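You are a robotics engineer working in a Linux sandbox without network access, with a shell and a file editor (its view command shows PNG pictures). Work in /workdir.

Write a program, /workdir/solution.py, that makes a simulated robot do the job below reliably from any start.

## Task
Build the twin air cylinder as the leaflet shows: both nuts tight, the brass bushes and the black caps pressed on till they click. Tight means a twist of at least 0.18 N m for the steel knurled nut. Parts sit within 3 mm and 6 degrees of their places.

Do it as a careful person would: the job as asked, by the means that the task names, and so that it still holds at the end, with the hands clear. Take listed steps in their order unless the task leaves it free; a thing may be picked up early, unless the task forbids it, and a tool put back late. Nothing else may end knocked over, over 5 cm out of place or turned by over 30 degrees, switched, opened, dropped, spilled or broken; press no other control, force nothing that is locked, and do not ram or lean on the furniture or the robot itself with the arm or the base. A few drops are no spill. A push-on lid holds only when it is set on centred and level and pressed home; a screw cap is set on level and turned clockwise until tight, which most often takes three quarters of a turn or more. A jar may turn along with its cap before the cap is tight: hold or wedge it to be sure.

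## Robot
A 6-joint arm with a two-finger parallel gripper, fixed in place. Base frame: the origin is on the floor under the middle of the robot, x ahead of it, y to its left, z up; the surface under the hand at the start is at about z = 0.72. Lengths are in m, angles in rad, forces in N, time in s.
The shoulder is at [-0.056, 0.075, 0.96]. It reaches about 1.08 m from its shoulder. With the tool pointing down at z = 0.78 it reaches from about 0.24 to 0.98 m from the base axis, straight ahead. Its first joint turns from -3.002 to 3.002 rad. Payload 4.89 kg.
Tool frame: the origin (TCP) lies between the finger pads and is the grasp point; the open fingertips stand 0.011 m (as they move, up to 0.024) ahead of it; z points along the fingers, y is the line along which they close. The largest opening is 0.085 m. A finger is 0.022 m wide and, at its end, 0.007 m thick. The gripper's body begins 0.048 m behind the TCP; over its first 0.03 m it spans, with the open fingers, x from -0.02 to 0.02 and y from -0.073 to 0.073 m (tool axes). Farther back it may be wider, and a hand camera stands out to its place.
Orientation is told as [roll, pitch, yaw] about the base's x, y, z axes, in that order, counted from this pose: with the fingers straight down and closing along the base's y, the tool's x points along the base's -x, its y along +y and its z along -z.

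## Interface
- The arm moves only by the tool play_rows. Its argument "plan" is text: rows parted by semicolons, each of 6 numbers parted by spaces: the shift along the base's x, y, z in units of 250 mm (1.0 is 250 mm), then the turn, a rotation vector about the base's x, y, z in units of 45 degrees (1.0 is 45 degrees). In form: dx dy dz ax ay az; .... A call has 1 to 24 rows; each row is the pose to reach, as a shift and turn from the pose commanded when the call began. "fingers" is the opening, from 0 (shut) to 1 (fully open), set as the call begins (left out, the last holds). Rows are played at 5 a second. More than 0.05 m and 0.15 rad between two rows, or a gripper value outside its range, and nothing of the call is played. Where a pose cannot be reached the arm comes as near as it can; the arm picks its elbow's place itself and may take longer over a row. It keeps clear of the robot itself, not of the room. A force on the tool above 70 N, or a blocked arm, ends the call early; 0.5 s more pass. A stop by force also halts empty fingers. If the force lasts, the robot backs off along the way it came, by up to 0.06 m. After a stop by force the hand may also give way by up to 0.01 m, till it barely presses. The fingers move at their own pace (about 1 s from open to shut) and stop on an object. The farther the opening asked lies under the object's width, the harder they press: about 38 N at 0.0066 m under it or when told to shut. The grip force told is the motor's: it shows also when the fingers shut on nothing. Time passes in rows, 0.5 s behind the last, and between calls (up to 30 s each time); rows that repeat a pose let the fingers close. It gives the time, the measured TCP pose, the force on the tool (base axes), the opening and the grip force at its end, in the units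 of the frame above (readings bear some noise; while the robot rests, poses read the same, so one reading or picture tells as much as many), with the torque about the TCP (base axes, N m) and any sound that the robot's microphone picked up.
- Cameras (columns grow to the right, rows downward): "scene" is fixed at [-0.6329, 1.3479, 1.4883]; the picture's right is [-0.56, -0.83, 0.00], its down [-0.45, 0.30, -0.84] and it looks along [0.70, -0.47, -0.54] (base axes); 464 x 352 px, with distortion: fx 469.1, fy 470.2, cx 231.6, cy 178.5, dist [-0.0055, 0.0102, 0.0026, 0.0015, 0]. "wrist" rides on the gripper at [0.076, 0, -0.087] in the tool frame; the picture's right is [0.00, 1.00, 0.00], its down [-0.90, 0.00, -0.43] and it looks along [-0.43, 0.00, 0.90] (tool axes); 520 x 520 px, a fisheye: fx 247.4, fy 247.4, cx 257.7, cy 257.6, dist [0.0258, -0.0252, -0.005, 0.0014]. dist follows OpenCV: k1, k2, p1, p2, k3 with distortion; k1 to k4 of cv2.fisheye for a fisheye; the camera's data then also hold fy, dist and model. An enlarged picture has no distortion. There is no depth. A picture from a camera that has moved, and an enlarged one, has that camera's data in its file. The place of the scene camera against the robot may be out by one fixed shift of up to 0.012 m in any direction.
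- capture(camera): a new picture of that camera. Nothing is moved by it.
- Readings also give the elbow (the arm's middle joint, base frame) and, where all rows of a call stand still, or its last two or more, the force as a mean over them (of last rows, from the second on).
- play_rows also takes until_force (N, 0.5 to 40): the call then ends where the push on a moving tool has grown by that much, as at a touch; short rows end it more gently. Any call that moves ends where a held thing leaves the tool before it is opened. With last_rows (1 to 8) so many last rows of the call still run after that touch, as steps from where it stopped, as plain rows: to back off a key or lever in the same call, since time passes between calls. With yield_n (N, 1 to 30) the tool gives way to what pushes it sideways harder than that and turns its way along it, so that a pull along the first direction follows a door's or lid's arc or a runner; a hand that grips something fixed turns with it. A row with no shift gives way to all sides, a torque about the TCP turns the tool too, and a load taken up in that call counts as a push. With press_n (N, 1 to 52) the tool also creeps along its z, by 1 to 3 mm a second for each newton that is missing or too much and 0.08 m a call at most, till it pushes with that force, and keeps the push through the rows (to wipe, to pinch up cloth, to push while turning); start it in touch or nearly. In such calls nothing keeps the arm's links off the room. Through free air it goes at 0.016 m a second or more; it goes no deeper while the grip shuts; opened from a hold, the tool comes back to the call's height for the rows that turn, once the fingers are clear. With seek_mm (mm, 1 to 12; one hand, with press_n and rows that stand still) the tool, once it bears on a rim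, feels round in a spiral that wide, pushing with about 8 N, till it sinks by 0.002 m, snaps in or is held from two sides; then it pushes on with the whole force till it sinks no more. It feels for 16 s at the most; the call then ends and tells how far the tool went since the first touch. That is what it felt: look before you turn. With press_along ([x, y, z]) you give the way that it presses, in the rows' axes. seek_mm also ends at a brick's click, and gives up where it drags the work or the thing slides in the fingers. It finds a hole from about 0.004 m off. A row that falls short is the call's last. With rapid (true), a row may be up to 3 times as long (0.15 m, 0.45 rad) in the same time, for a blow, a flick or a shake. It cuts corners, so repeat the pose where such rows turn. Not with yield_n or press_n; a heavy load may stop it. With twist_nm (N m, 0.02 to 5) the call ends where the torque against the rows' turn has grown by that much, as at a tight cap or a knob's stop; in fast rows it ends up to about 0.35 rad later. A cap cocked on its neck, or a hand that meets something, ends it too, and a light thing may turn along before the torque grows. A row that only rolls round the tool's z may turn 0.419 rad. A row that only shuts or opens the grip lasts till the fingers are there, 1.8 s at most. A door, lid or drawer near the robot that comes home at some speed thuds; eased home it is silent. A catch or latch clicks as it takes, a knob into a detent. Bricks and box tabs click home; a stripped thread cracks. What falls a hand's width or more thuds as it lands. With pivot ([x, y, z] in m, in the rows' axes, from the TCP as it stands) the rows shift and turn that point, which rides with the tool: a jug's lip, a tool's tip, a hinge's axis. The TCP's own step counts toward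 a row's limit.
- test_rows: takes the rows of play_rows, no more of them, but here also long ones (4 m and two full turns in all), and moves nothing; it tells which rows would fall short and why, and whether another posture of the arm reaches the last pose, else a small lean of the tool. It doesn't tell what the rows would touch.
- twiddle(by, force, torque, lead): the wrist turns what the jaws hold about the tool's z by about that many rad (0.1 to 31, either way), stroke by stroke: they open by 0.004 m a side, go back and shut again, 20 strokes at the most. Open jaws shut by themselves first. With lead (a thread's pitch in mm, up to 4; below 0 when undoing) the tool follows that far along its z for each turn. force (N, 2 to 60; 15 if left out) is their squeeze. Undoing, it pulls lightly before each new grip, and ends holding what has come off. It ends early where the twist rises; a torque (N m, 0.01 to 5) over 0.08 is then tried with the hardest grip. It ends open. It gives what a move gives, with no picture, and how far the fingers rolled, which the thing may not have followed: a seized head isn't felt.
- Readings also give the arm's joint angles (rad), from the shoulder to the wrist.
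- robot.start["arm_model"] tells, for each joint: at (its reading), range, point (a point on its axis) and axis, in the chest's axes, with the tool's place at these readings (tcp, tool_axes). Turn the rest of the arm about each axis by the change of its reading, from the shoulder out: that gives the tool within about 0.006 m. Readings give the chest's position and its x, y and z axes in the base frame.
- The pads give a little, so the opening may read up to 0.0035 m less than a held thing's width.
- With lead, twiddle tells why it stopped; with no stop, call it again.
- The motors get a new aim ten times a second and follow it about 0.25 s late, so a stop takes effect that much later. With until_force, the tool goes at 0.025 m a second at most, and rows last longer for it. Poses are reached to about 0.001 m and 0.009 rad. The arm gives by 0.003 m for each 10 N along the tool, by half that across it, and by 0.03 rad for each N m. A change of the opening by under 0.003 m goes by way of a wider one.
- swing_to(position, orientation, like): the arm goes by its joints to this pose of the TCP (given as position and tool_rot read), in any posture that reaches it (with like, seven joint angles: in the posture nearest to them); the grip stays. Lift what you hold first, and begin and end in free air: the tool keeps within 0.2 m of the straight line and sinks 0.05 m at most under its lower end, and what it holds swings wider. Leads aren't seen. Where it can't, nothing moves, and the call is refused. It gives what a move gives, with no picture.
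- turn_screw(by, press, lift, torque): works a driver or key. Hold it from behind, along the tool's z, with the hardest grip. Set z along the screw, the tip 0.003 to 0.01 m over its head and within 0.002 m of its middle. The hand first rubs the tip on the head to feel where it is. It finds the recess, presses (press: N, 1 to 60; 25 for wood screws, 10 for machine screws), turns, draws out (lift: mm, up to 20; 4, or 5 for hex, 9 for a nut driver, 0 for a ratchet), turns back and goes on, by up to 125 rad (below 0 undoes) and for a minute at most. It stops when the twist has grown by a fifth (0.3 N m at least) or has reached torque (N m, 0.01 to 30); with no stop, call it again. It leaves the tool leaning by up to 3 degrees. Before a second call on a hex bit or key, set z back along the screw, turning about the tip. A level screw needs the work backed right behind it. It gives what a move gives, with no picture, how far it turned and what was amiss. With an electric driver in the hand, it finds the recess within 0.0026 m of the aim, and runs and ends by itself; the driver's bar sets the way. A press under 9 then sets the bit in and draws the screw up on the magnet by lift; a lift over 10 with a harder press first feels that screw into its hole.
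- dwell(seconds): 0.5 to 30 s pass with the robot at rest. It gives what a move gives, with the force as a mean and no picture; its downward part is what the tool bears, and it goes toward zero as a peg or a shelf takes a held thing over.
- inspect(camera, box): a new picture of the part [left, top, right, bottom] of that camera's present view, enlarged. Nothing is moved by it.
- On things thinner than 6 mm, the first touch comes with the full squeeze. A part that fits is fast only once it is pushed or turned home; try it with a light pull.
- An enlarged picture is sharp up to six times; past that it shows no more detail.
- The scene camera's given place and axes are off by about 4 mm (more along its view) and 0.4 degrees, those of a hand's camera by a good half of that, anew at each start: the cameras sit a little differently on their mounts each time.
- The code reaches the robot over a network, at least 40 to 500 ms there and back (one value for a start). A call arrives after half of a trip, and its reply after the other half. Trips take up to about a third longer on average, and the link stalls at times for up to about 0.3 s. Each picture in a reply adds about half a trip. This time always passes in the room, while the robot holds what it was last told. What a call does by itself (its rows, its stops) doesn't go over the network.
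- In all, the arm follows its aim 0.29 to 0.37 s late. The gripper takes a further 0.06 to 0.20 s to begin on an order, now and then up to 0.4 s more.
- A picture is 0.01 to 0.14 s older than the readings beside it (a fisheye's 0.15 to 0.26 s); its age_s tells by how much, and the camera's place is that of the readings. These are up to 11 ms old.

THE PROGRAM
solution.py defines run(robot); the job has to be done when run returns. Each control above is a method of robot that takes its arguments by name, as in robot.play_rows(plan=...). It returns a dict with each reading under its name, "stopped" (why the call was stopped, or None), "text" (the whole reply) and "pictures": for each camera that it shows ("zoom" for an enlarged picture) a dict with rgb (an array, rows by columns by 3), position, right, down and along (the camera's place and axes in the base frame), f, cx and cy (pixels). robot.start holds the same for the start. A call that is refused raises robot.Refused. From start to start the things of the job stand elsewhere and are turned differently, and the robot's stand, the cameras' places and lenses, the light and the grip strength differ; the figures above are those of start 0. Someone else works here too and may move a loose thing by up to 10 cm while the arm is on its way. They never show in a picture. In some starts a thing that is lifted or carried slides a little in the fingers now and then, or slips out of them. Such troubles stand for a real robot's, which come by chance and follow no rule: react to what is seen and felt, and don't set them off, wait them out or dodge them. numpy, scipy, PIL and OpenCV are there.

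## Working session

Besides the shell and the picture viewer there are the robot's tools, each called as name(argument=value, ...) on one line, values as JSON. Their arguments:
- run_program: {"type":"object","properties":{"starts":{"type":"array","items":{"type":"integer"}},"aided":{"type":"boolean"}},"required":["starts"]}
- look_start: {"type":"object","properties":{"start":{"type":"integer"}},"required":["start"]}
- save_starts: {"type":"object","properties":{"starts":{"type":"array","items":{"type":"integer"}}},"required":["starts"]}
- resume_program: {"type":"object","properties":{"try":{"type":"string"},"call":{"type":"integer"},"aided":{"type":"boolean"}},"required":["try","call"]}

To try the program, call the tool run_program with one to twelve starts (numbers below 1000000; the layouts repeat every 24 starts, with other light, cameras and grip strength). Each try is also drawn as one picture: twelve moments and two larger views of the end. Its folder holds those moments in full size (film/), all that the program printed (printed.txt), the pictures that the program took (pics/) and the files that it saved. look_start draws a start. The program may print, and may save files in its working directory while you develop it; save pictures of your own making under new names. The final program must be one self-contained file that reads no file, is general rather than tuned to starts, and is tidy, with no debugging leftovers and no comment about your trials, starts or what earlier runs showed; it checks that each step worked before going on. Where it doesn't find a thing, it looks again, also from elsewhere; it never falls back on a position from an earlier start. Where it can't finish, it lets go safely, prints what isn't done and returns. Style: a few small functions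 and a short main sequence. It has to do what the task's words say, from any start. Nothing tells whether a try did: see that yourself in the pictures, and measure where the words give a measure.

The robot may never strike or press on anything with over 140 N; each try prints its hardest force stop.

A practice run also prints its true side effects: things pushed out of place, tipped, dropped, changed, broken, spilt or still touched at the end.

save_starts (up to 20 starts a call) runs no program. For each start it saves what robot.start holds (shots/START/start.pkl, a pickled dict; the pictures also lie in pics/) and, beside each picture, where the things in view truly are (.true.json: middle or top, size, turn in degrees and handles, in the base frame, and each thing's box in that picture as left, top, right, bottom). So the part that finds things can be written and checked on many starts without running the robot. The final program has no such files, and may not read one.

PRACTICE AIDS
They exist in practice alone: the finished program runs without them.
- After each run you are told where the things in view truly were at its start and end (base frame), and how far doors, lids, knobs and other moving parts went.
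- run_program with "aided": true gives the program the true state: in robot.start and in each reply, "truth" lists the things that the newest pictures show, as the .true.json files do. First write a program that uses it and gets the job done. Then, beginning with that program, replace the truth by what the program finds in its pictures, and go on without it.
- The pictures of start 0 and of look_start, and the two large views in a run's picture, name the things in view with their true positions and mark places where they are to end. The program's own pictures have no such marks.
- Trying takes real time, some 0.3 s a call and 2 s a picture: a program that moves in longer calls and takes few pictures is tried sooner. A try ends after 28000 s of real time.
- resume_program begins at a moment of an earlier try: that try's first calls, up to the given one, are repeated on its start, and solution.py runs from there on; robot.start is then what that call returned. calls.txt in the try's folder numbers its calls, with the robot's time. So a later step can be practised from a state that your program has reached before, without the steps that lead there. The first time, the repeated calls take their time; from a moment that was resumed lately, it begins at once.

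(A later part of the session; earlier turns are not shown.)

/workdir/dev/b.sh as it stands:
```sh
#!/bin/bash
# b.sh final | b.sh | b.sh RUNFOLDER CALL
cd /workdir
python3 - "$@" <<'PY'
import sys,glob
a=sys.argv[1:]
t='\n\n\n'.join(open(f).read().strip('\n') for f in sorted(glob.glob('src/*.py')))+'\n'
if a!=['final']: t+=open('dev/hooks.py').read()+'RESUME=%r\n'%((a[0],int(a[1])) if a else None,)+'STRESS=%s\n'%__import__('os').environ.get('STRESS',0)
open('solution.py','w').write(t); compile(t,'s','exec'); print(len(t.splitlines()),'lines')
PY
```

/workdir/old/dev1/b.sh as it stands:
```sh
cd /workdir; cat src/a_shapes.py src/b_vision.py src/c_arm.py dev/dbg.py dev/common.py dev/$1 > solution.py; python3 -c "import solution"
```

```bash
cd /workdir && cat src/c_arm.py src/d_bench.py
```

```text
# ---------------------------------------------------------------- the arm

class Linkage:
    """The arm's links, to tell beforehand whether a pose is reached and where the links then are."""

    def __init__(self, start):
        model = start["arm_model"]
        point, axis = 1000 * np.array(model["point"]), np.array(model["axis"])
        self.shoulder = 1000 * np.array(start["chest position"]) + point[0]
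        self.upper = norm(np.cross(point[3] - point[1], axis[1]))
        self.fore = norm(np.cross(point[4] - point[3], axis[1]))
        self.side = (point[5] - point[0]) @ axis[1]
        self.wrist = abs((point[6] - point[5]) @ axis[5])
        self.hand = (1000 * np.array(model["tcp"]) - point[5]) @ axis[6]

    def solve(self, pose):
        """The reach to spare, the first and last joints' angles and the links as (end, end, radius)."""
        centre = pose[:3, 3] - self.hand * pose[:3, 2]
        x, y, _ = centre - self.shoulder
        pan = np.arctan2(y, x) - np.arcsin(min(1, self.side / np.hypot(x, y)))
        ahead, left = spin(pan)[:3, :2].T
        link = unit(np.cross(pose[:3, 2], left))
        roll = np.arctan2(pose[:3, 1] @ link, -pose[:3, 0] @ link)
        wrist = centre - self.wrist * link - self.side * left
        span = wrist - self.shoulder
        bend = (self.upper ** 2 + span @ span - self.fore ** 2) / (2 * self.upper * norm(span))
        rise = np.arctan2(span[2], span @ ahead) + np.arccos(np.clip(bend, -1, 1))
        elbow = self.shoulder + self.upper * (np.cos(rise) * ahead + np.sin(rise) * UP)
        aside = self.side * left
        links = [(self.shoulder + aside, elbow + aside, 54), (elbow + aside, elbow, 66), (elbow, wrist, 44),
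                 (wrist - 15 * left, wrist + aside, 46), (wrist + aside - 20 * link, centre, 46),
                 (centre - 20 * pose[:3, 2], centre + 90 * pose[:3, 2], 46)]
        return min(self.upper + self.fore - norm(span), span @ ahead - 150), pan, roll, links

    def roll(self, pose):
        return self.solve(pose)[2]

    def drawn_in(self, pose, spare):
        """The pose, shifted toward the robot as far as is needed to have that much reach to spare."""
        inward = unit((self.shoulder - pose[:3, 3]) * (1, 1, 0))
        shifted = (frame(distance * inward) @ pose for distance in range(0, 500, 5))
        return next((nearer for nearer in shifted if self.solve(nearer)[0] > spare), pose)

    def climb(self, pose, height):
        """Poses from this one upward, along the edge of the reach where need be."""
        return [pose] + [self.drawn_in(raised(pose, rise), 5) for rise in spaced(0, max(0, height), 32)[1:]]

    def through(self, corners, step=40):
        return [pose for start, end in zip(corners, corners[1:]) if not np.allclose(start, end)
                for pose in self.between(start, end, step)]

    def between(self, start, end, step=40):
        """Poses along the straight way, turning the way that the last joint allows."""
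        ends = []
        for pose in (start, end):
            _, pan, roll, _ = self.solve(pose)
            yaw = pan - roll + wrapped(heading(pose @ DOWNWARD) - pan + roll)
            ends.append(np.r_[pose[:3, 3], turn_between(spin(yaw) @ DOWNWARD, pose), yaw])
        change = ends[1] - ends[0]
        count = int(max(norm(change[:3]) / step, (norm(change[3:6]) + abs(change[6])) / 0.14)) + 1
        return [frame(row[:3], row[3:6]) @ spin(row[6]) @ DOWNWARD for row in np.linspace(*ends, count + 1)[1:]]


class Arm:
    """The robot's controls. It keeps the measured pose and the commanded one (the aim)."""

    def __init__(self, robot):
        self.robot, self.links = robot, Linkage(robot.start)
        self.lens = robot.start["pictures"]["wrist"]
        self.clicked = False
        self.note(robot.start)
        self.mount = inv(self.pose) @ camera_pose(self.lens)
        self.told_axes = self.mount[:3, :3]

    def note(self, reply, goal=None):
        """Takes in a reply; tells whether the move ended at the push or twist that it was to end at."""
        turn = Rotation.from_euler("xyz", reply["tool_rot"]).as_rotvec()
        self.pose = self.aim = frame(1000 * np.array(reply["position"]), turn) @ DOWNWARD
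        self.opening, self.joints = 1000 * reply["grip_width"], reply["joint angles"]
        self.force = np.array(reply.get("mean force", reply["wrist_force"]))
        heard, stopped = str(reply.get("heard")), reply.get("stopped")
        self.clicked = "pop" not in heard and (self.clicked or "snap" in heard or "click" in heard)
        if stopped and "asked" not in stopped:
            raise Trouble(stopped)
        if not stopped and goal is not None and norm((goal - self.pose)[:3, 3]) < 5:
            self.aim = goal
        return bool(stopped)

    def play(self, poses, opening=None, **options):
        if opening is not None:
            options["fingers"] = float(np.clip(opening / 85, 0, 1))
        for first in range(0, len(poses), 24):
            batch = poses[first:first + 24]
            if first and self.aim is not poses[first - 1]:
                self.move(poses[first - 1])
            rows = [np.r_[(pose - self.aim)[:3, 3] / 250, turn_between(self.aim, pose) / (np.pi / 4)] for pose in batch]
            plan = "; ".join(" ".join(f"{number:.6f}" for number in row) for row in rows)
            if self.note(self.robot.play_rows(plan=plan, **options), None if "press_n" in options else batch[-1]):
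                return True
        return False

    def move(self, pose, step=40, **options):
        return self.play(self.links.between(self.aim, pose, step), **options)

    def lift(self, height):
        self.move(raised(self.aim, height), 14)

    def settle(self, pose):
        """Takes up a pose that is close by, whatever the aim was before."""
        angles = Rotation.from_matrix((pose @ DOWNWARD)[:3, :3]).as_euler("xyz")
        self.note(self.robot.swing_to(position=(pose[:3, 3] / 1000).tolist(), orientation=angles.tolist(),
                                      like=self.joints), pose)

    def lower(self, pose, force=7):
        """Moves slowly to the pose; tells whether it got there without meeting anything."""
        self.play([self.aim] * 3)
        free = self.force
        for _ in range(5):
            if not self.move(pose, 5, until_force=force):
                return True
            self.play([raised(self.aim, -1)] * 4)
            if norm(self.force - free) > 1.5:
                break
        return False

    def grip(self, opening):
        self.play([self.aim], opening)

    def press(self, force, rows, **options):
        """Pushes down; returns how far the tool sank."""
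        before = self.pose
        self.play([self.aim] * rows, press_n=force, press_along=[0, 0, -1], **options)
        return (before - self.pose)[2, 3]

    def look(self, points=None, margin=8):
        """A picture of the hand's camera, enlarged around the points if some are given."""
        if points is None:
            picture = self.robot.capture(camera="wrist")["pictures"]["wrist"]
        else:
            size = min(self.lens["rgb"].shape[:2])
            pixels = np.clip(project(self.lens, apply(inv(self.pose @ self.mount), points)), 0, size)
            half = np.clip(np.ptp(pixels, axis=0).max() / 2 + margin, size / 12, size / 3)
            middle = np.clip((pixels.min(0) + pixels.max(0)) / 2, half, size - half)
            box = np.r_[middle - half, middle + half].round().tolist()
            picture = self.robot.inspect(camera="wrist", box=box)["pictures"]["zoom"]
        self.pose = self.pose.copy()
        self.pose[:3, :3] = camera_pose(picture)[:3, :3] @ self.told_axes.T
        return View(picture, self.pose @ self.mount, [(hand_shape(round(self.opening) + 1), self.pose)])


# ---------------------------------------------------------------- the bench

class Bench:
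    """What is known of the things on the table, and what the hand holds."""

    def __init__(self, robot):
        self.arm = Arm(robot)
        self.table = 720.0
        self.leaflet, self.base, self.rack = Thing(LEAFLET), Thing(BASE), Thing(RACK)
        self.parts = [Thing(kind, seat=seat) for kind in PARTS for seat in kind.seats]
        self.held = self.hold = self.width = None       # the thing in the hand, its pose there and its width
        self.footprints = []
        picture = robot.start["pictures"]["scene"]
        self.scene = View(picture, camera_pose(picture))
        along, eye = self.scene.pose[:3, 2:].T
        self.centre = eye + along * (self.table - eye[2]) / along[2]

    def all(self, kind):
        return [part for part in self.parts if part.kind is kind]

    def known(self, but=None):
        return [thing for thing in (self.leaflet, self.base, self.rack, *self.parts) if thing.known and thing is not but]

    def loose(self):
        return [thing for thing in (self.base, self.rack, *self.parts) if not thing.fitted and thing is not self.held]

    def missing(self):
        return [thing for thing in self.loose() if not thing.known]

    def face(self, thing):
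        """What the thing is seen by: the base is hidden once the head is on."""
        head = self.all(HEAD)[0]
        return head if thing is self.base and head.fitted else thing

    def obstacles(self, but=None):
        return np.vstack([np.zeros((0, 3))] + [thing.skin for thing in self.known(but)])

    def seat(self, part):
        return self.base.pose @ frame((part.seat, 0, part.kind.level))

    def on_guide(self, part):
        return part.known and part.upright and apart(part.pose, self.seat(part)) < 6

    def put(self, thing, pose, known=True):
        """Notes where the thing is; what is fitted goes with the base."""
        thing.pose, thing.known = pose, known
        for part in self.parts:
            if part.fitted:
                part.pose, part.known = self.seat(part), self.base.known

    def on_table(self, place):
        """Whether the place lies well between things that were seen to stand on the table."""
        outline = cv2.convexHull(np.float32(np.vstack(self.footprints)[:, :2]))
        return cv2.pointPolygonTest(outline, tuple(map(float, place[:2])), True) > 25

    def room(self, tools, opening, obstacles, least=0, loaded=False):
        """The smallest gap that arm, hand and load keep at these tool poses; negative out of reach."""
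        hand, room = hand_shape(round(opening)), 30
        for tool in tools:
            spare, _, roll, links = self.arm.links.solve(tool)
            heights = apply(tool, hand.corners)[:, 2] - self.table
            if spare < 4 or abs(roll) > 2.92 or heights.min() < 1.5:
                return -99
            near = obstacles[norm(obstacles - apply(tool, (0, 0, -40)), axis=1) < 210]
            gaps = [hand.gap(apply(inv(tool), near)), heights[hand.corners[:, 2] < -30] - 5]
            gaps += [link_gap(link, obstacles, self.table) - 12 for link in links]
            if loaded:
                gaps.append(self.held.bulk.gap(apply(inv(tool @ self.hold), near)))
            room = np.hstack(gaps).min(initial=room)
            if room < least:
                break
        return room

    def lowest(self, tool):
        """The height over the table of the fingertips or of what they hold."""
        load = apply(tool @ self.hold, self.held.bulk.skin)[:, 2] if self.held else []
        return np.min(load, initial=tool[2, 3] - 28) - self.table

    def way(self, goal, opening):
        """The three legs of a clear way: up, across and down to the goal."""
        links, obstacles, ends = self.arm.links, self.obstacles(self.held), (self.arm.aim, goal)

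        def room(tools, least):
            return self.room(tools, opening, obstacles, least, bool(self.held))

        first, last = (room([end], -99) - 1 for end in ends)
        for wanted, height, spare in product((11, 5, 0.5), range(105, 380, 20), (6, 50, 110)):
            up, down = (links.climb(end, height - self.lowest(end)) for end in ends)
            across = [up[-1], links.drawn_in(up[-1], spare), links.drawn_in(down[-1], spare), down[-1]]
            legs = ((across, wanted), (down, min(wanted, last)), (up, min(wanted, first)))
            if all(room(links.through(leg, 16), least) >= least for leg, least in legs):
                return up, across, down[::-1]
        raise Trouble("there is no clear way for the arm")

    def travel(self, goal, opening=None):
        legs = self.way(goal, max(opening or 0, self.arm.opening))
        self.arm.play([pose for leg in legs for pose in self.arm.links.through(leg) + leg[-1:]], opening)
        self.check_hold()

    def holding(self):
        return bool(self.held) and abs(self.arm.opening - self.width) < 4

    def check_hold(self):
        if self.held and not self.holding():
            raise Trouble(f"the {self.held.kind.name} is not in the fingers")

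    def look(self, points=None, margin=8):
        view = self.arm.look(points, margin)
        if self.held:
            self.held.pose = self.arm.pose @ self.hold
        return view

    def check(self, thing, slack):
        """Looks whether the thing is about where it should be, and corrects its pose."""
        return locate(thing, self.look(thing.skin, 14), slack, self.known())


def link_gap(link, obstacles, table):
    start, end, radius = link
    low = min(start[2], end[2]) - radius
    offsets = obstacles[obstacles[:, 2] > low - 45] - start
    along = np.clip(offsets @ (end - start) / norm(end - start) ** 2, 0, 1)
    return (norm(offsets - along[:, None] * (end - start), axis=1) - radius).min(initial=low - table)


# ---------------------------------------------------------------- finding things

def slack_on_table(thing, distance):
    turn = 0 if thing.same_all_round else 2 * distance / thing.length
    return distance, distance, 0, 0, 0, turn


def find_leaflet(bench):
    guesses = Chart(bench.scene, bench.centre, 816).guesses(LEAFLET, frame(turn=(np.pi / 3, 0, 0)))
    guesses = [guess for _, guess in guesses if norm(guess.pose[:3, 3] - bench.centre) < 560][:6]
    if guesses:
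        best = max(guesses, key=lambda guess: locate(guess, bench.scene, slack_on_table(guess, 12), enough=0) or 0)
        bench.put(bench.leaflet, best.pose)


def vantage(bench, place, yaw):
    """The tool pose with the camera high over the place."""
    links = bench.arm.links
    over = frame(np.r_[place[:2], bench.table + 350], (bearing(place - links.shoulder) + yaw) * UP)
    return links.drawn_in(over @ DOWNWARD @ frame((-bench.arm.mount[0, 3], 0, 0)), 25)


def vantages(bench):
    """Two passes over the table, along different arcs round the robot."""
    shoulder = bench.arm.links.shoulder
    middle = bearing(bench.centre - shoulder)
    side = 1 if wrapped(bearing(bench.arm.pose[:3, 3] - shoulder) - middle) > 0 else -1
    for radius, yaw, angles in ((740, 1.57, np.linspace(0.6, -0.6, 5)), (620, -1.57, np.linspace(-0.8, 0.8, 6)),
                                (860, -2.4, np.linspace(0.7, -0.7, 6))):
        for angle in angles:
            yield vantage(bench, shoulder + apply(spin(middle + side * angle), (radius, 0, 0)), yaw)


def wanted_as(bench, guess):
    """The missing thing that the guess may be."""
    return next((thing for thing in bench.missing() if bench.face(thing).kind is guess.kind), None)


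def is_new(bench, guess, view):
    """Whether a thing of this kind is missing, and no known thing explains what is seen there."""
    eye, (foot, top) = view.pose[:3, 3], guess.heights
    crown = np.r_[guess.middle[:2], top - 3]
    behind = eye + (crown - eye) * (eye[2] - foot - 1) / (eye[2] - crown[2]) + ring(0, 7, 0, 6)[0]
    return wanted_as(bench, guess) and not any(
        (thing.shape.gap(apply(inv(thing.pose), [crown, guess.middle, *guess.skin])) < -4).any()
        or thing.shape.hides(apply(inv(thing.pose), behind), apply(inv(thing.pose), eye)).mean() > 0.4
        for thing in bench.known())


def likeness(bench, guess, view):
    share = locate(guess, view, slack_on_table(guess, 6), bench.known(), enough=0.66 if guess.round else 0.56)
    plain = share and len(view.edges(guess, bench.known())[0]) > 0.75 * len(view.edges(guess)[0])
    return share if plain and view.shows(guess.skin).all() and view.has_colour(guess) else 0


def adopt(bench, guess, view):
    thing = wanted_as(bench, guess)
    pose = guess.pose if thing.kind is guess.kind else raised(guess.pose, -guess.kind.level)
    if thing is bench.base and thing.pose is not None and pose[:3, 0] @ thing.pose[:3, 0] < 0:
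        pose = pose @ spin(np.pi)
    bench.put(thing, pose)
    thing.view = view
    bench.footprints.append(thing.skin)


def guesses_in(bench, wide, fallen):
    """Where the missing things may be, the plates and the likeliest first."""
    table = Chart(wide, np.r_[wide.pose[:2, 3], bench.table], 408)
    tops = {top: Chart(wide, apply(top.pose, top.shape.corners[-1] * UP), 168)
            for top in bench.known() if fallen and top.kind in (BASE, RACK, HEAD)}
    found = []
    for kind, height in {(face.kind, face.kind.level * face.fitted) for face in map(bench.face, bench.missing())}:
        for rest in ways_to_rest(kind, fallen and not height) if fallen or kind is not ROD else []:
            found += table.guesses(kind, raised(rest, height))
            found += [(score, guess) for top, chart in tops.items() for score, guess in chart.guesses(kind, rest)
                      if kind in PARTS and top.shape.gap(apply(inv(top.pose), guess.middle) * (1, 1, 0)) < 1]
    found.sort(key=lambda pair: pair[1].round - pair[0])
    return [guess for _, guess in found if wide.has_colour(guess)]


def review(bench, wide):
    """Corrects the leaflet's pose, and forgets the loose things that are seen not to be in their places."""
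    if bench.leaflet.known and wide.shows(bench.leaflet.skin).mean() > 0.3:
        locate(bench.leaflet, wide, (36, 36, 0, 0, 0, 0.04))
    for thing in bench.loose():
        face = bench.face(thing)
        if thing.known and apart(thing.pose, wide.pose) < 250 and wide.shows(face.skin).all():
            if locate(Thing(face.kind, face.pose), wide, slack_on_table(face, 12), bench.known(face), enough=0.4) == 0:
                bench.put(thing, thing.pose, known=False)


def scan(bench, fallen):
    """Takes a wide picture, then a close one of each place where a missing thing may be."""
    wide = bench.look()
    review(bench, wide)
    guesses = guesses_in(bench, wide, fallen)
    while guesses:
        first = guesses.pop(0)
        if is_new(bench, first, wide):
            view = bench.look(first.skin)
            batch = [first] + [guess for guess in guesses if (first.round or guess.kind is first.kind)
                               and view.shows(guess.skin).all() and is_new(bench, guess, wide)]
            shares = {guess: likeness(bench, guess, view) for guess in batch}
            for guess in sorted(batch, key=shares.get, reverse=True):
                if shares[guess] and is_new(bench, guess, view):
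                    adopt(bench, guess, view)
            guesses = [guess for guess in guesses if guess not in batch]
    scan_rack(bench, wide)


def scan_rack(bench, wide):
    for hole in RACK_HOLES if bench.rack.known else ():
        guess = Thing(ROD, bench.rack.pose @ frame((hole, 0, 5)))
        taken = any(rod.known and apart(rod.pose, guess.pose) < 20 for rod in bench.all(ROD))
        if wanted_as(bench, guess) and not taken and wide.shows(guess.skin).all():
            view = bench.look(guess.skin)
            if locate(guess, view, (3, 3, 0, 0, 0, 0), bench.known(), enough=0.5):
                adopt(bench, guess, view)


def search(bench, near=None):
    """Looks for what is missing: first round a place, if one is given, then all over the table."""
    close_by = [] if near is None else [vantage(bench, near + (shift, shift, 0), yaw)
                                        for shift, yaw in ((0, 1.57), (60, 0.3), (-60, -1.57))]
    for count, pose in enumerate(close_by + list(vantages(bench))):
        if bench.missing() or not (count or bench.held):
            bench.travel(pose, None if bench.held else 85)
            scan(bench, fallen=near is not None or count > 10)
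    if bench.missing():
        raise NotFound("not found: " + ", ".join(thing.kind.name for thing in bench.missing()))


def calibrate(bench):
    """Looks at the base from several sides to learn how the camera sits and how high the table is."""
    arm, base, obstacles, views = bench.arm, bench.base, bench.obstacles(), []
    for yaw, lean, aside, distance in ((2.2, 0, 60, 190), (1.0, 0.35, 0, 210), (-0.2, 0, -60, 190),
                                       (-1.2, -0.3, 0, 220), (-2.1, 0, 0, 190)):
        facing = frame(base.pose[:3, 3], (bearing(base.pose[:3, 3]) + yaw) * UP) @ tilt(lean) @ DOWNWARD
        poses = (arm.links.drawn_in(facing @ frame((0, aside, -distance - more)), 15 + more / 2) for more in range(0, 160, 30))
        pose = next((pose for pose in poses if bench.room([pose], 85, obstacles) > 18), None)
        if pose is not None:
            bench.travel(pose, 85)
            views.append(bench.look(base.skin))
            if not locate(Thing(BASE, base.pose), views[-1], (9, 9, 4, 0, 0, 0.04), bench.known(base), enough=0.4):
                raise Lost(base)
    correction, share = fit_mount(base, views, bench.known())
    if share < 0.4:
        raise Lost(base)
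    arm.mount, rise = arm.mount @ correction, base.pose[2, 3] - bench.table
    bench.table += rise
    for thing in bench.known(base):
        thing.pose = raised(thing.pose, rise)
        if thing.view:
            corrected = View(thing.view.picture, thing.view.pose @ correction)
            locate(thing, corrected, slack_on_table(thing, 8), bench.known(), enough=0.45)
```

```bash
cd /workdir && cat src/e_steps.py
```

```text
# ---------------------------------------------------------------- picking up and putting down

@dataclass
class Grasp:
    tool: np.ndarray
    width: float
    opening: float
    hold: np.ndarray                # the thing's pose in the tool frame once the fingers have shut
    drop: float                     # the length of the way down to it
    via: np.ndarray = None          # where to put the thing down for a better grasp


def anchor_of(thing):
    """The point that the lowest corners of the fingers are to have between them."""
    if thing.upright:
        return apply(thing.pose, thing.kind.grip * UP)
    x, y, z = apply(thing.pose, np.clip((thing.kind.grip + thing.height) / 2, 19, 60) * UP)
    return np.array([x, y, max(thing.heights[0] + 3, z - 13)])


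def closing_lines(thing):
    """The hand's headings in which it can take the thing, each with the thing's width."""
    if thing.same_all_round:
        return [(yaw, thing.kind.width) for yaw in ALL_ROUND]
    widths = {0: BASE.width} if thing.kind is BASE else {1: thing.kind.width, 2: thing.height}
    return [(bearing(thing.pose[:3, axis]) + side, width) for axis, width in widths.items()
            for side in (-np.pi / 2, np.pi / 2) if abs(thing.pose[2, axis]) < 0.7 and width < 60]


def grasp_of(thing, yaw, width, lean, skew, cant, offset):
    """A grasp that leans about its closing line; a skew or canted one turns the thing as the fingers shut."""
    anchor, pose, closing = anchor_of(thing), thing.pose, spin(yaw)[:3, 1]
    anchor += closing * ((thing.middle - anchor) @ closing)
    if thing.same_all_round:
        pose = about(frame(anchor), spin(yaw + np.pi / 2 - bearing(pose[:3, 1]))) @ pose
    rise = 11 * (abs(np.sin(lean)) + np.cos(lean)) + (width / 2 + 8) * abs(cant)
    pad = frame(anchor, yaw * UP) @ frame((offset, 0, rise))
    hand = tilt(lean) @ DOWNWARD @ frame((0, 0, 11 - fingertip(width)))
    opening = min(85, width / np.cos(skew) + 28 * abs(np.tan(skew)) + 14)
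    return Grasp(pad @ frame(turn=(cant, 0, 0)) @ spin(skew) @ hand, width, opening, inv(pad @ hand) @ pose,
                 thing.heights[1] - anchor[2] + 22)


def grasp_styles(thing):
    """Leans, skews, cants and offsets across the fingers, the simplest first."""
    plate = thing.kind in (HEAD, YOKE)
    skews = (0, 0.2, 0.4, 0.6, 0.8)[:4 + (thing.kind is YOKE) if plate else 1 if abs(thing.pose[2, 2]) > 0.9 else 3]
    offsets = [offset for offset in (0, 8, 20, 45) if offset < (0.12 if plate else 0.45) * thing.length]
    styles = product((0, 0.1, 0.2, 0.32, 0.45, 0.58, 0.7, 0.8, 0.9), skews, (0, 0.1, 0.2) if plate else [0], offsets)
    return [list(product(*({-size, size} for size in style)))
            for style in sorted(styles, key=lambda style: np.dot(style, (1, 2, 8, 0.06 if plate else 0.03)))]


def ease(bench, tool, drop, opening, obstacles, roll=None):
    """How good it is to come down to this tool pose: much room and little turning; negative if there is no room."""
    links, over = bench.arm.links, raised(tool, drop)
    room = bench.room([tool], opening, obstacles)
    if room >= 1.5:
        way = links.through([tool] + links.climb(over, bench.table + 200 - over[2, 3]), 16)
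        room = min(room, bench.room(way, opening, obstacles, 1.5))
    turn = links.roll(tool) - (bench.arm.joints[-1] if roll is None else roll)
    return -1 if room < 1.5 else min(room, 14) + 0.4 * (6 - abs(turn))


def free_spots(bench, thing):
    """Places on the table that are roomy, near the thing and well within reach."""
    obstacles, links = bench.obstacles(thing), bench.arm.links
    spots = [spot for spot in lattice(np.r_[bench.centre[:2], bench.table], 600, 30).reshape(-1, 3)
             if bench.on_table(spot) and links.solve(frame(spot + 100 * UP) @ DOWNWARD)[0] > 60]
    wanted = 70 + np.ptp(thing.skin[:, :2], axis=0).max() / 2
    return sorted(spots, key=lambda spot: norm(spot - thing.middle) / 8 - min(wanted, norm((obstacles - spot)[:, :2], axis=1).min()))[:8]


def rests_for(kind, hold, tilts):
    """The resting poses, with these tilts, that a hand can give a thing that it holds so."""
    return [resting(kind, tilt(angle)) for angle in tilts if slant(tilt(angle) @ inv(hold)) > 2.24]


def free_place(bench, thing, spots, hold, tilts):
    """A pose at one of the spots and with one of the tilts in which the hand can leave the thing."""
    obstacles = bench.obstacles(thing)
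    for spot, rest in product(spots, rests_for(thing.kind, hold, tilts)):
        poses = [frame(spot, yaw * UP) @ rest for yaw in ALL_ROUND]
        merits = [ease(bench, pose @ inv(hold), 60, thing.kind.width + 14, obstacles)
                  if thing.shape.gap(apply(inv(pose), obstacles)).min() > 20 else -1 for pose in poses]
        if max(merits) > 8:
            return poses[np.argmax(merits)]
    return None


def plan_grasp(bench, thing):
    """A grasp for fitting; else one to stand the thing up, or to turn it halfway there; else one to get it out."""
    obstacles = np.vstack([bench.obstacles(thing), thing.skin[norm(thing.skin - anchor_of(thing), axis=1) > 55]])
    spots, lines = free_spots(bench, thing), closing_lines(thing)
    righting = [0] if slant(thing.pose) < 2.3 and abs(thing.pose[2, 1]) < 0.7 else [-np.pi / 2, np.pi / 2]
    for tilts, styles in product((righting, (np.pi / 2, -np.pi / 2, np.pi)), grasp_styles(thing)):
        lean, *misfits = np.abs(styles[0])
        usable = thing.upright and lean <= 0.35 * (thing.kind in (ROD, BASE)) and not any(misfits)
        grasps = [grasp_of(thing, *closing, *style) for closing in lines for style in styles]
        grasps = [grasp for grasp in grasps if rests_for(thing.kind, grasp.hold, tilts)]
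        merits = np.array([ease(bench, grasp.tool, grasp.drop, grasp.opening, obstacles) for grasp in grasps])
        for index in np.argsort(-merits)[:min(8, np.count_nonzero(merits > 0))]:
            grasp = grasps[index]
            grasp.via = None if usable else free_place(bench, thing, spots, grasp.hold, tilts)
            if usable or grasp.via is not None:
                return grasp
    raise Trouble(f"the {thing.kind.name} cannot be grasped where it is")


def pick_up(bench, thing):
    arm, grasp, planned = bench.arm, plan_grasp(bench, thing), thing.pose
    bench.travel(raised(grasp.tool, grasp.drop), grasp.opening)
    if not bench.check(thing, slack_on_table(thing, 6)):
        raise Lost(thing)
    tool = thing.pose @ inv(planned) @ grasp.tool
    arm.settle(raised(tool, grasp.drop - 15))
    if not arm.lower(tool) and (arm.pose - tool)[2, 3] > 2:
        raise Lost(thing)
    arm.grip(0)
    bench.held, bench.hold, bench.width = thing, inv(arm.pose) @ tool @ grasp.hold, grasp.width
    bench.hold[1, 3] = grasp.hold[1, 3]
    bench.check_hold()
    return grasp


def measure_hold(bench, also=()):
    """Looks how the thing sits in the fingers; the picture also covers the points given."""
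    arm, thing = bench.arm, bench.held
    view = bench.look(np.vstack([apply(arm.pose @ bench.hold, thing.shape.skin), *also]), 12)
    pads = arm.pose @ frame((0, 0, 13))
    for slack in ((2, 0.5, 2, 0.005, 0.03, 0.005), (7, 0.5, 9, 0.005, 0.2, 0.005), (12, 0.5, 16, 0.005, 0.6, 0.005)):
        if (locate(thing, view, slack, axes=pads, enough=0.5) or 0) > 0.78:
            break
    bench.hold = inv(arm.pose) @ thing.pose
    return view


def let_go(bench, height):
    arm = bench.arm
    arm.grip(bench.width + 9)
    bench.held = None
    arm.lift(max(5, height - bench.lowest(arm.aim)))


def put_down(bench, pose):
    arm, thing = bench.arm, bench.held
    bench.travel(raised(pose, 30) @ inv(bench.hold))
    measure_hold(bench)
    arm.move(raised(pose, 10) @ inv(bench.hold), 10)
    for _ in range(5):
        if arm.press(5, 3) < 1:
            break
    thing.pose = pose
    let_go(bench, thing.heights[1] - bench.table + 15)


def take(bench, part):
    """Picks the part up as it is needed, by way of the table if it is far off or has fallen over."""
    for _ in range(5):
        grasp = pick_up(bench, part)
        bench.arm.lift(grasp.drop)
        bench.check_hold()
        if grasp.via is None:
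            return
        put_down(bench, grasp.via)
    raise Trouble(f"no good grasp of the {part.kind.name} was found")


def workable(bench, pose):
    """Whether the upright hand can work all over a base that stands so."""
    facing = spin(bearing(pose[:3, 3])) @ DOWNWARD
    places = [*product(BORES, [0], (100, 280)), *product(TIES, [0], (150, 215))]
    obstacles = bench.obstacles()
    high = obstacles[obstacles[:, 2] > bench.table + 170]
    return bench.room([frame(place) @ facing for place in apply(pose, places)], 40, high) > 10


def base_shift(bench):
    """A short shift that takes the base to a roomy place within reach, and how high to carry it there."""
    base, obstacles = bench.base, bench.obstacles(bench.base)

    def gap(shift):
        return base.bulk.gap(apply(inv(frame(shift) @ base.pose), obstacles)).min()

    for shift in sorted(lattice((0, 0, 0), 192, 12).reshape(-1, 3), key=lambda shift: norm(shift) / 2 - min(45, gap(shift))):
        if gap(shift) > 8 and bench.on_table(base.middle + shift) and workable(bench, frame(shift - 8 * unit(shift)) @ base.pose):
            for height in (4, 40):
                if min(gap(part + height * UP) for part in spaced(0.2 * shift, shift, 10)) > 8:
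                    return shift, height
    raise Trouble("there is no free place within reach for the base")


def bring_base_near(bench):
    arm, base = bench.arm, bench.base
    if workable(bench, base.pose):
        return
    shift, height = base_shift(bench)
    grasp = pick_up(bench, base)
    low = arm.pose
    arm.play(arm.links.through([low, raised(low, height), raised(frame(shift) @ low, height), frame(shift) @ low], 4))
    bench.put(base, frame(shift) @ base.pose)
    let_go(bench, grasp.drop + 10)
    if not bench.check(base, slack_on_table(base, 8)):
        raise Lost(base)


# ---------------------------------------------------------------- fitting

PITCH = 1.25
SLEEVE_RELEASE = 102        # a sleeve is let go once its foot is inside the barrel
THREAD_START = 128.5        # a nut rests here before it is turned


def check_assembly(bench):
    """Corrects the assembly's pose by its topmost plate."""
    plate = bench.face(bench.base)
    if locate(plate, bench.look(plate.skin, 14), slack_on_table(plate, 5), bench.known(), enough=0.45) == 0:
        raise Lost(bench.base)
    bench.put(bench.base, raised(plate.pose, -plate.kind.level))


def over_seat(bench, part, hold, depth, roll=None):
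    """The turn of the part on its seat that leaves the hand the most room."""
    turns = [spin(yaw) for yaw in (ALL_ROUND if part.round else EITHER_WAY)]
    seat, obstacles = raised(bench.seat(part), depth - part.kind.level), bench.obstacles(part)
    return max(turns, key=lambda turn: ease(bench, seat @ turn @ inv(hold), part.kind.entry + 35 - depth,
                                            part.kind.width + 9, obstacles, roll))


def line_up(bench, part, depth):
    """Brings the held part just over the place where it goes in."""
    arm, kind = bench.arm, part.kind
    turn = over_seat(bench, part, bench.hold, depth, -2.4 if kind is NUT else None)
    bench.travel(raised(bench.seat(part) @ turn, kind.entry - kind.level + 35) @ inv(bench.hold))
    check_assembly(bench)
    guide = {ROD: BARREL, SLEEVE: ROD, YOKE: ROD, CAP: ROD}.get(kind)
    guides = [other for other in bench.all(guide) if part.seat in (0, other.seat)]
    view = measure_hold(bench, [other.skin[other.shape.skin[:, 2] > other.height - 25] for other in guides])
    shifts = [(other.pose - bench.seat(other))[:3, 3] for other in guides
              if locate(other, view, (3, 3, 0, 0, 0, 0), bench.known())]
    goal = frame(np.mean(shifts or [np.zeros(3)], axis=0)) @ raised(bench.seat(part) @ turn, kind.entry - kind.level)
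    arm.move(raised(goal, 9) @ inv(bench.hold), 15)
    for height in (4, 5.5, 4, 5.5):
        arm.settle(raised(goal, height) @ inv(bench.hold))
        if apart(arm.pose @ bench.hold, goal) < 0.6:
            break


def height_held(bench):
    bench.check_hold()
    return (bench.arm.pose @ bench.hold)[2, 3] - bench.table


def sink(bench, part, depth):
    """Lets the held part down with a light push till it rests at that depth; where it sticks, it feels round."""
    arm, seeks = bench.arm, 2
    for _ in range(20):
        left = height_held(bench) - depth
        if part.kind is SLEEVE and left < 2:
            return
        if arm.press(8 if part.kind is HEAD else 6, int(np.clip(left / 2.4 - 1, 2, 24))) < 0.7:
            if arm.clicked or height_held(bench) - depth < 2.5:
                return
            if not seeks:
                break
            arm.press(8, 2, seek_mm=2)
            seeks -= 1
    raise Trouble(f"the {part.kind.name} stopped {height_held(bench) - depth:.1f} mm over its seat")


def press_till_click(bench, part):
    """Pushes harder, also with a higher grip in case the fingertips bear on something."""
    arm = bench.arm
    for force, higher in ((12, 0), (20, 2.5)):
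        if not arm.clicked:
            if higher:
                arm.grip(bench.width + 5)
                arm.lift(higher)
                arm.grip(0)
                bench.hold[2, 3] += higher
            arm.press(force, 5)
            arm.press(2, 10)
    if not arm.clicked:
        raise Trouble(f"the {part.kind.name} did not click")


def start_thread(bench):
    arm = bench.arm
    axis = frame((arm.pose @ bench.hold)[:3, 3])
    arm.play([about(axis, spin(-angle)) @ arm.aim for angle in spaced(0.14, 3, 0.14)], press_n=5, twist_nm=0.15)


def look_on_guide(bench, part):
    """Looks for the part on its seat and over it, and notes where it is; returns its height over the seat."""
    arm, kind, seat = bench.arm, part.kind, bench.seat(part)
    if kind is SLEEVE or apart(arm.pose, seat) > 15:
        steep = (frame(np.r_[seat[:2, 3], bench.table + 215], yaw * UP) @ DOWNWARD @ frame((-35, 0, 0)) for yaw in ALL_ROUND)
        bench.travel(max(steep, key=lambda tool: ease(bench, tool, 0, 40, bench.obstacles(part))))
    arm.play([arm.aim])
    guesses = [Thing(kind, raised(seat, height)) for height in spaced(0, kind.entry - kind.level, 7)]
    view = bench.look(np.vstack([guesses[0].skin, guesses[-1].skin]), 14)
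    shares = [locate(guess, view, (2, 2, 4, 0, 0, 0.03 * (not part.round)), bench.known(part)) or 0 for guess in guesses]
    bench.put(part, guesses[np.argmax(shares)].pose, known=max(shares) > 0)
    return (part.pose - seat)[2, 3] if part.known else np.inf


def fit(bench, part):
    arm, kind = bench.arm, part.kind
    depth = {SLEEVE: SLEEVE_RELEASE, NUT: THREAD_START}.get(kind, kind.level)
    if bench.held or not bench.on_guide(part):
        if not bench.held:
            take(bench, part)
        arm.clicked = False
        line_up(bench, part, depth)
    elif part.pose[2, 3] > bench.table + depth + 2 or kind in (BUSH, CAP) and not arm.clicked:
        pick_up(bench, part)
    if bench.held:
        sink(bench, part, depth)
        if kind in (BUSH, CAP):
            press_till_click(bench, part)
        if kind is NUT:
            start_thread(bench)
        let_go(bench, 140 if kind is BARREL else 182)
        if look_on_guide(bench, part) > (10 if kind is NUT else 6 if kind is SLEEVE else 2):
            raise Lost(part)
        if kind in (BUSH, CAP) and not arm.clicked:
            raise Trouble(f"the {kind.name} came loose again")
    if kind is NUT:
        run_down(bench, part)
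    part.fitted, arm.clicked = True, False
    bench.put(part, bench.seat(part))


# ---------------------------------------------------------------- the nuts

def nut_grasp(bench, nut, roll):
    tool = frame(nut.pose[:3, 3] + 32 * UP) @ DOWNWARD
    return tool @ spin(roll - bench.arm.links.roll(tool))


def nut_gap(bench, nut):
    """How far the nut is seen to be over the head."""
    if not bench.check(nut, (2, 2, 3, 0, 0, 0)):
        raise Lost(nut)
    return (nut.pose - bench.seat(nut))[2, 3]


def reach_for_nut(bench, nut):
    tool = nut_grasp(bench, nut, np.clip(bench.arm.joints[-1], -2.7, 2.7))
    bench.travel(raised(tool, 55), NUT.width + 8)
    nut_gap(bench, nut)
    tool[:3, 3] = nut_grasp(bench, nut, 0)[:3, 3]
    bench.arm.move(raised(tool, 22), 15)
    bench.arm.settle(raised(tool, 16))
    if not bench.arm.lower(tool):
        raise Trouble("the fingers do not get round the nut")


def stroke(bench, nut, turn, step, opening, **options):
    """Winds the open hand back, shuts it and turns the nut clockwise; tells whether the twist rose."""
    arm, start = bench.arm, nut_grasp(bench, nut, -2.7)
    arm.play([start @ spin(angle) for angle in spaced(arm.links.roll(arm.aim) + 2.7, 0, 0.4)], rapid=True)
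    arm.grip(opening)
    return arm.play([raised(arm.aim @ spin(angle), -PITCH * angle / (2 * np.pi)) for angle in spaced(0, turn, step)[1:]], **options)


def run_down(bench, nut):
    """Screws the nut down to the head, but no further: one nut alone would lever the head up."""
    reach_for_nut(bench, nut)
    for _ in range(14):
        gap = nut_gap(bench, nut)
        if gap < 0.45:
            bench.arm.lift(60)
            return
        push = {"press_n": 5} if gap > 7 else {}
        stroke(bench, nut, min(5.4, (gap - 0.15) * 2 * np.pi / PITCH), 0.4, NUT.width - 4, twist_nm=0.15, **push)
        bench.arm.grip(NUT.width + 5)
    raise Trouble("the nut does not run down its thread")


def tighten(bench, nut):
    arm = bench.arm
    reach_for_nut(bench, nut)
    for _ in range(6):
        tight = stroke(bench, nut, 2.4, 0.1, 0, twist_nm=0.23)
        if tight:
            arm.play([arm.aim @ spin(angle) for angle in spaced(0.05, 0.35, 0.05)])
        arm.grip(NUT.width + 5)
        if tight and abs(nut_gap(bench, nut)) < 1.5:
            arm.lift(60)
            return
    raise Trouble("the nut does not get tight")


# ---------------------------------------------------------------- the job

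def rise(bench, height):
    """Opens an empty hand a little and takes the hand straight up."""
    arm = bench.arm
    if not bench.held:
        arm.grip(arm.opening + 6)
    arm.play(arm.links.through(arm.links.climb(arm.pose, max(5, height - bench.lowest(arm.pose))), 11))


def set_aside(bench):
    """Puts down what the hand holds."""
    thing = bench.held
    thing.pose = bench.arm.pose @ bench.hold
    place = free_place(bench, thing, free_spots(bench, thing), bench.hold, (0, np.pi / 2, -np.pi / 2, np.pi))
    if place is None:
        raise Trouble(f"there is no place to put the {thing.kind.name} down")
    put_down(bench, place)


def recover(bench, trouble, afresh):
    """Backs off, and looks for whatever was lost."""
    lost = getattr(trouble, "thing", None)
    if bench.held and not bench.holding():
        lost, bench.held = bench.held, None
        lost.pose = bench.arm.pose @ bench.hold
    if lost:
        lost = bench.base if lost.fitted else lost
        bench.put(lost, lost.pose, known=False)
    rise(bench, 187)
    if lost in bench.parts and apart(lost.pose, bench.seat(lost)) < 60:
        look_on_guide(bench, lost)
    search(bench, lost.middle if lost else bench.arm.pose[:3, 3])
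    if bench.held and afresh:
        set_aside(bench)


def persist(bench, step, *arguments):
    """Does the step, and recovers and tries again if it goes wrong."""
    trouble = None
    for failures in range(12):
        try:
            if trouble:
                print(f"Trying again: {trouble}")
                recover(bench, trouble, afresh=failures % 2 == 0)
            return step(bench, *arguments)
        except NotFound:
            raise
        except (Trouble, bench.arm.robot.Refused) as latest:
            trouble = latest
    raise trouble


def withdraw(bench):
    """Puts down what the hand still holds and takes the hand clear."""
    if bench.holding():
        rise(bench, 187)
        set_aside(bench)
    bench.held = None
    rise(bench, 240)


def run(robot):
    bench, tight = Bench(robot), False
    try:
        find_leaflet(bench)
        persist(bench, search)
        persist(bench, calibrate)
        persist(bench, bring_base_near)
        for kind in PARTS:
            for part in bench.all(kind):
                persist(bench, fit, part)
            if kind is NUT:
                first, second = bench.all(NUT)
                for nut in (second, first, second):
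                    persist(bench, tighten, nut)
                tight = True
        print("The cylinder is built.")
    except (Trouble, robot.Refused) as trouble:
        undone = [part.kind.name for part in bench.parts if not part.fitted] + ["tightening the nuts"] * (not tight)
        print(f"Stopped: {trouble}. Not done: {', '.join(undone)}.")
    try:
        withdraw(bench)
    except (Trouble, robot.Refused) as trouble:
        print(f"The hand may not be clear: {trouble}")
```

```bash
cd /workdir && STRESS=0.6 dev/b.sh && tail -3 solution.py && ls runs | tail -5
```

```text
1565 lines
    print('troubles',_S.get('tr',0),'calls',_S['calls'],'clock %.0f'%_S['clock'],'cpu %.0f'%time.process_time())
RESUME=None
STRESS=0.6
017_start20
017_start22
017_start3
017_start4
017_start5
```

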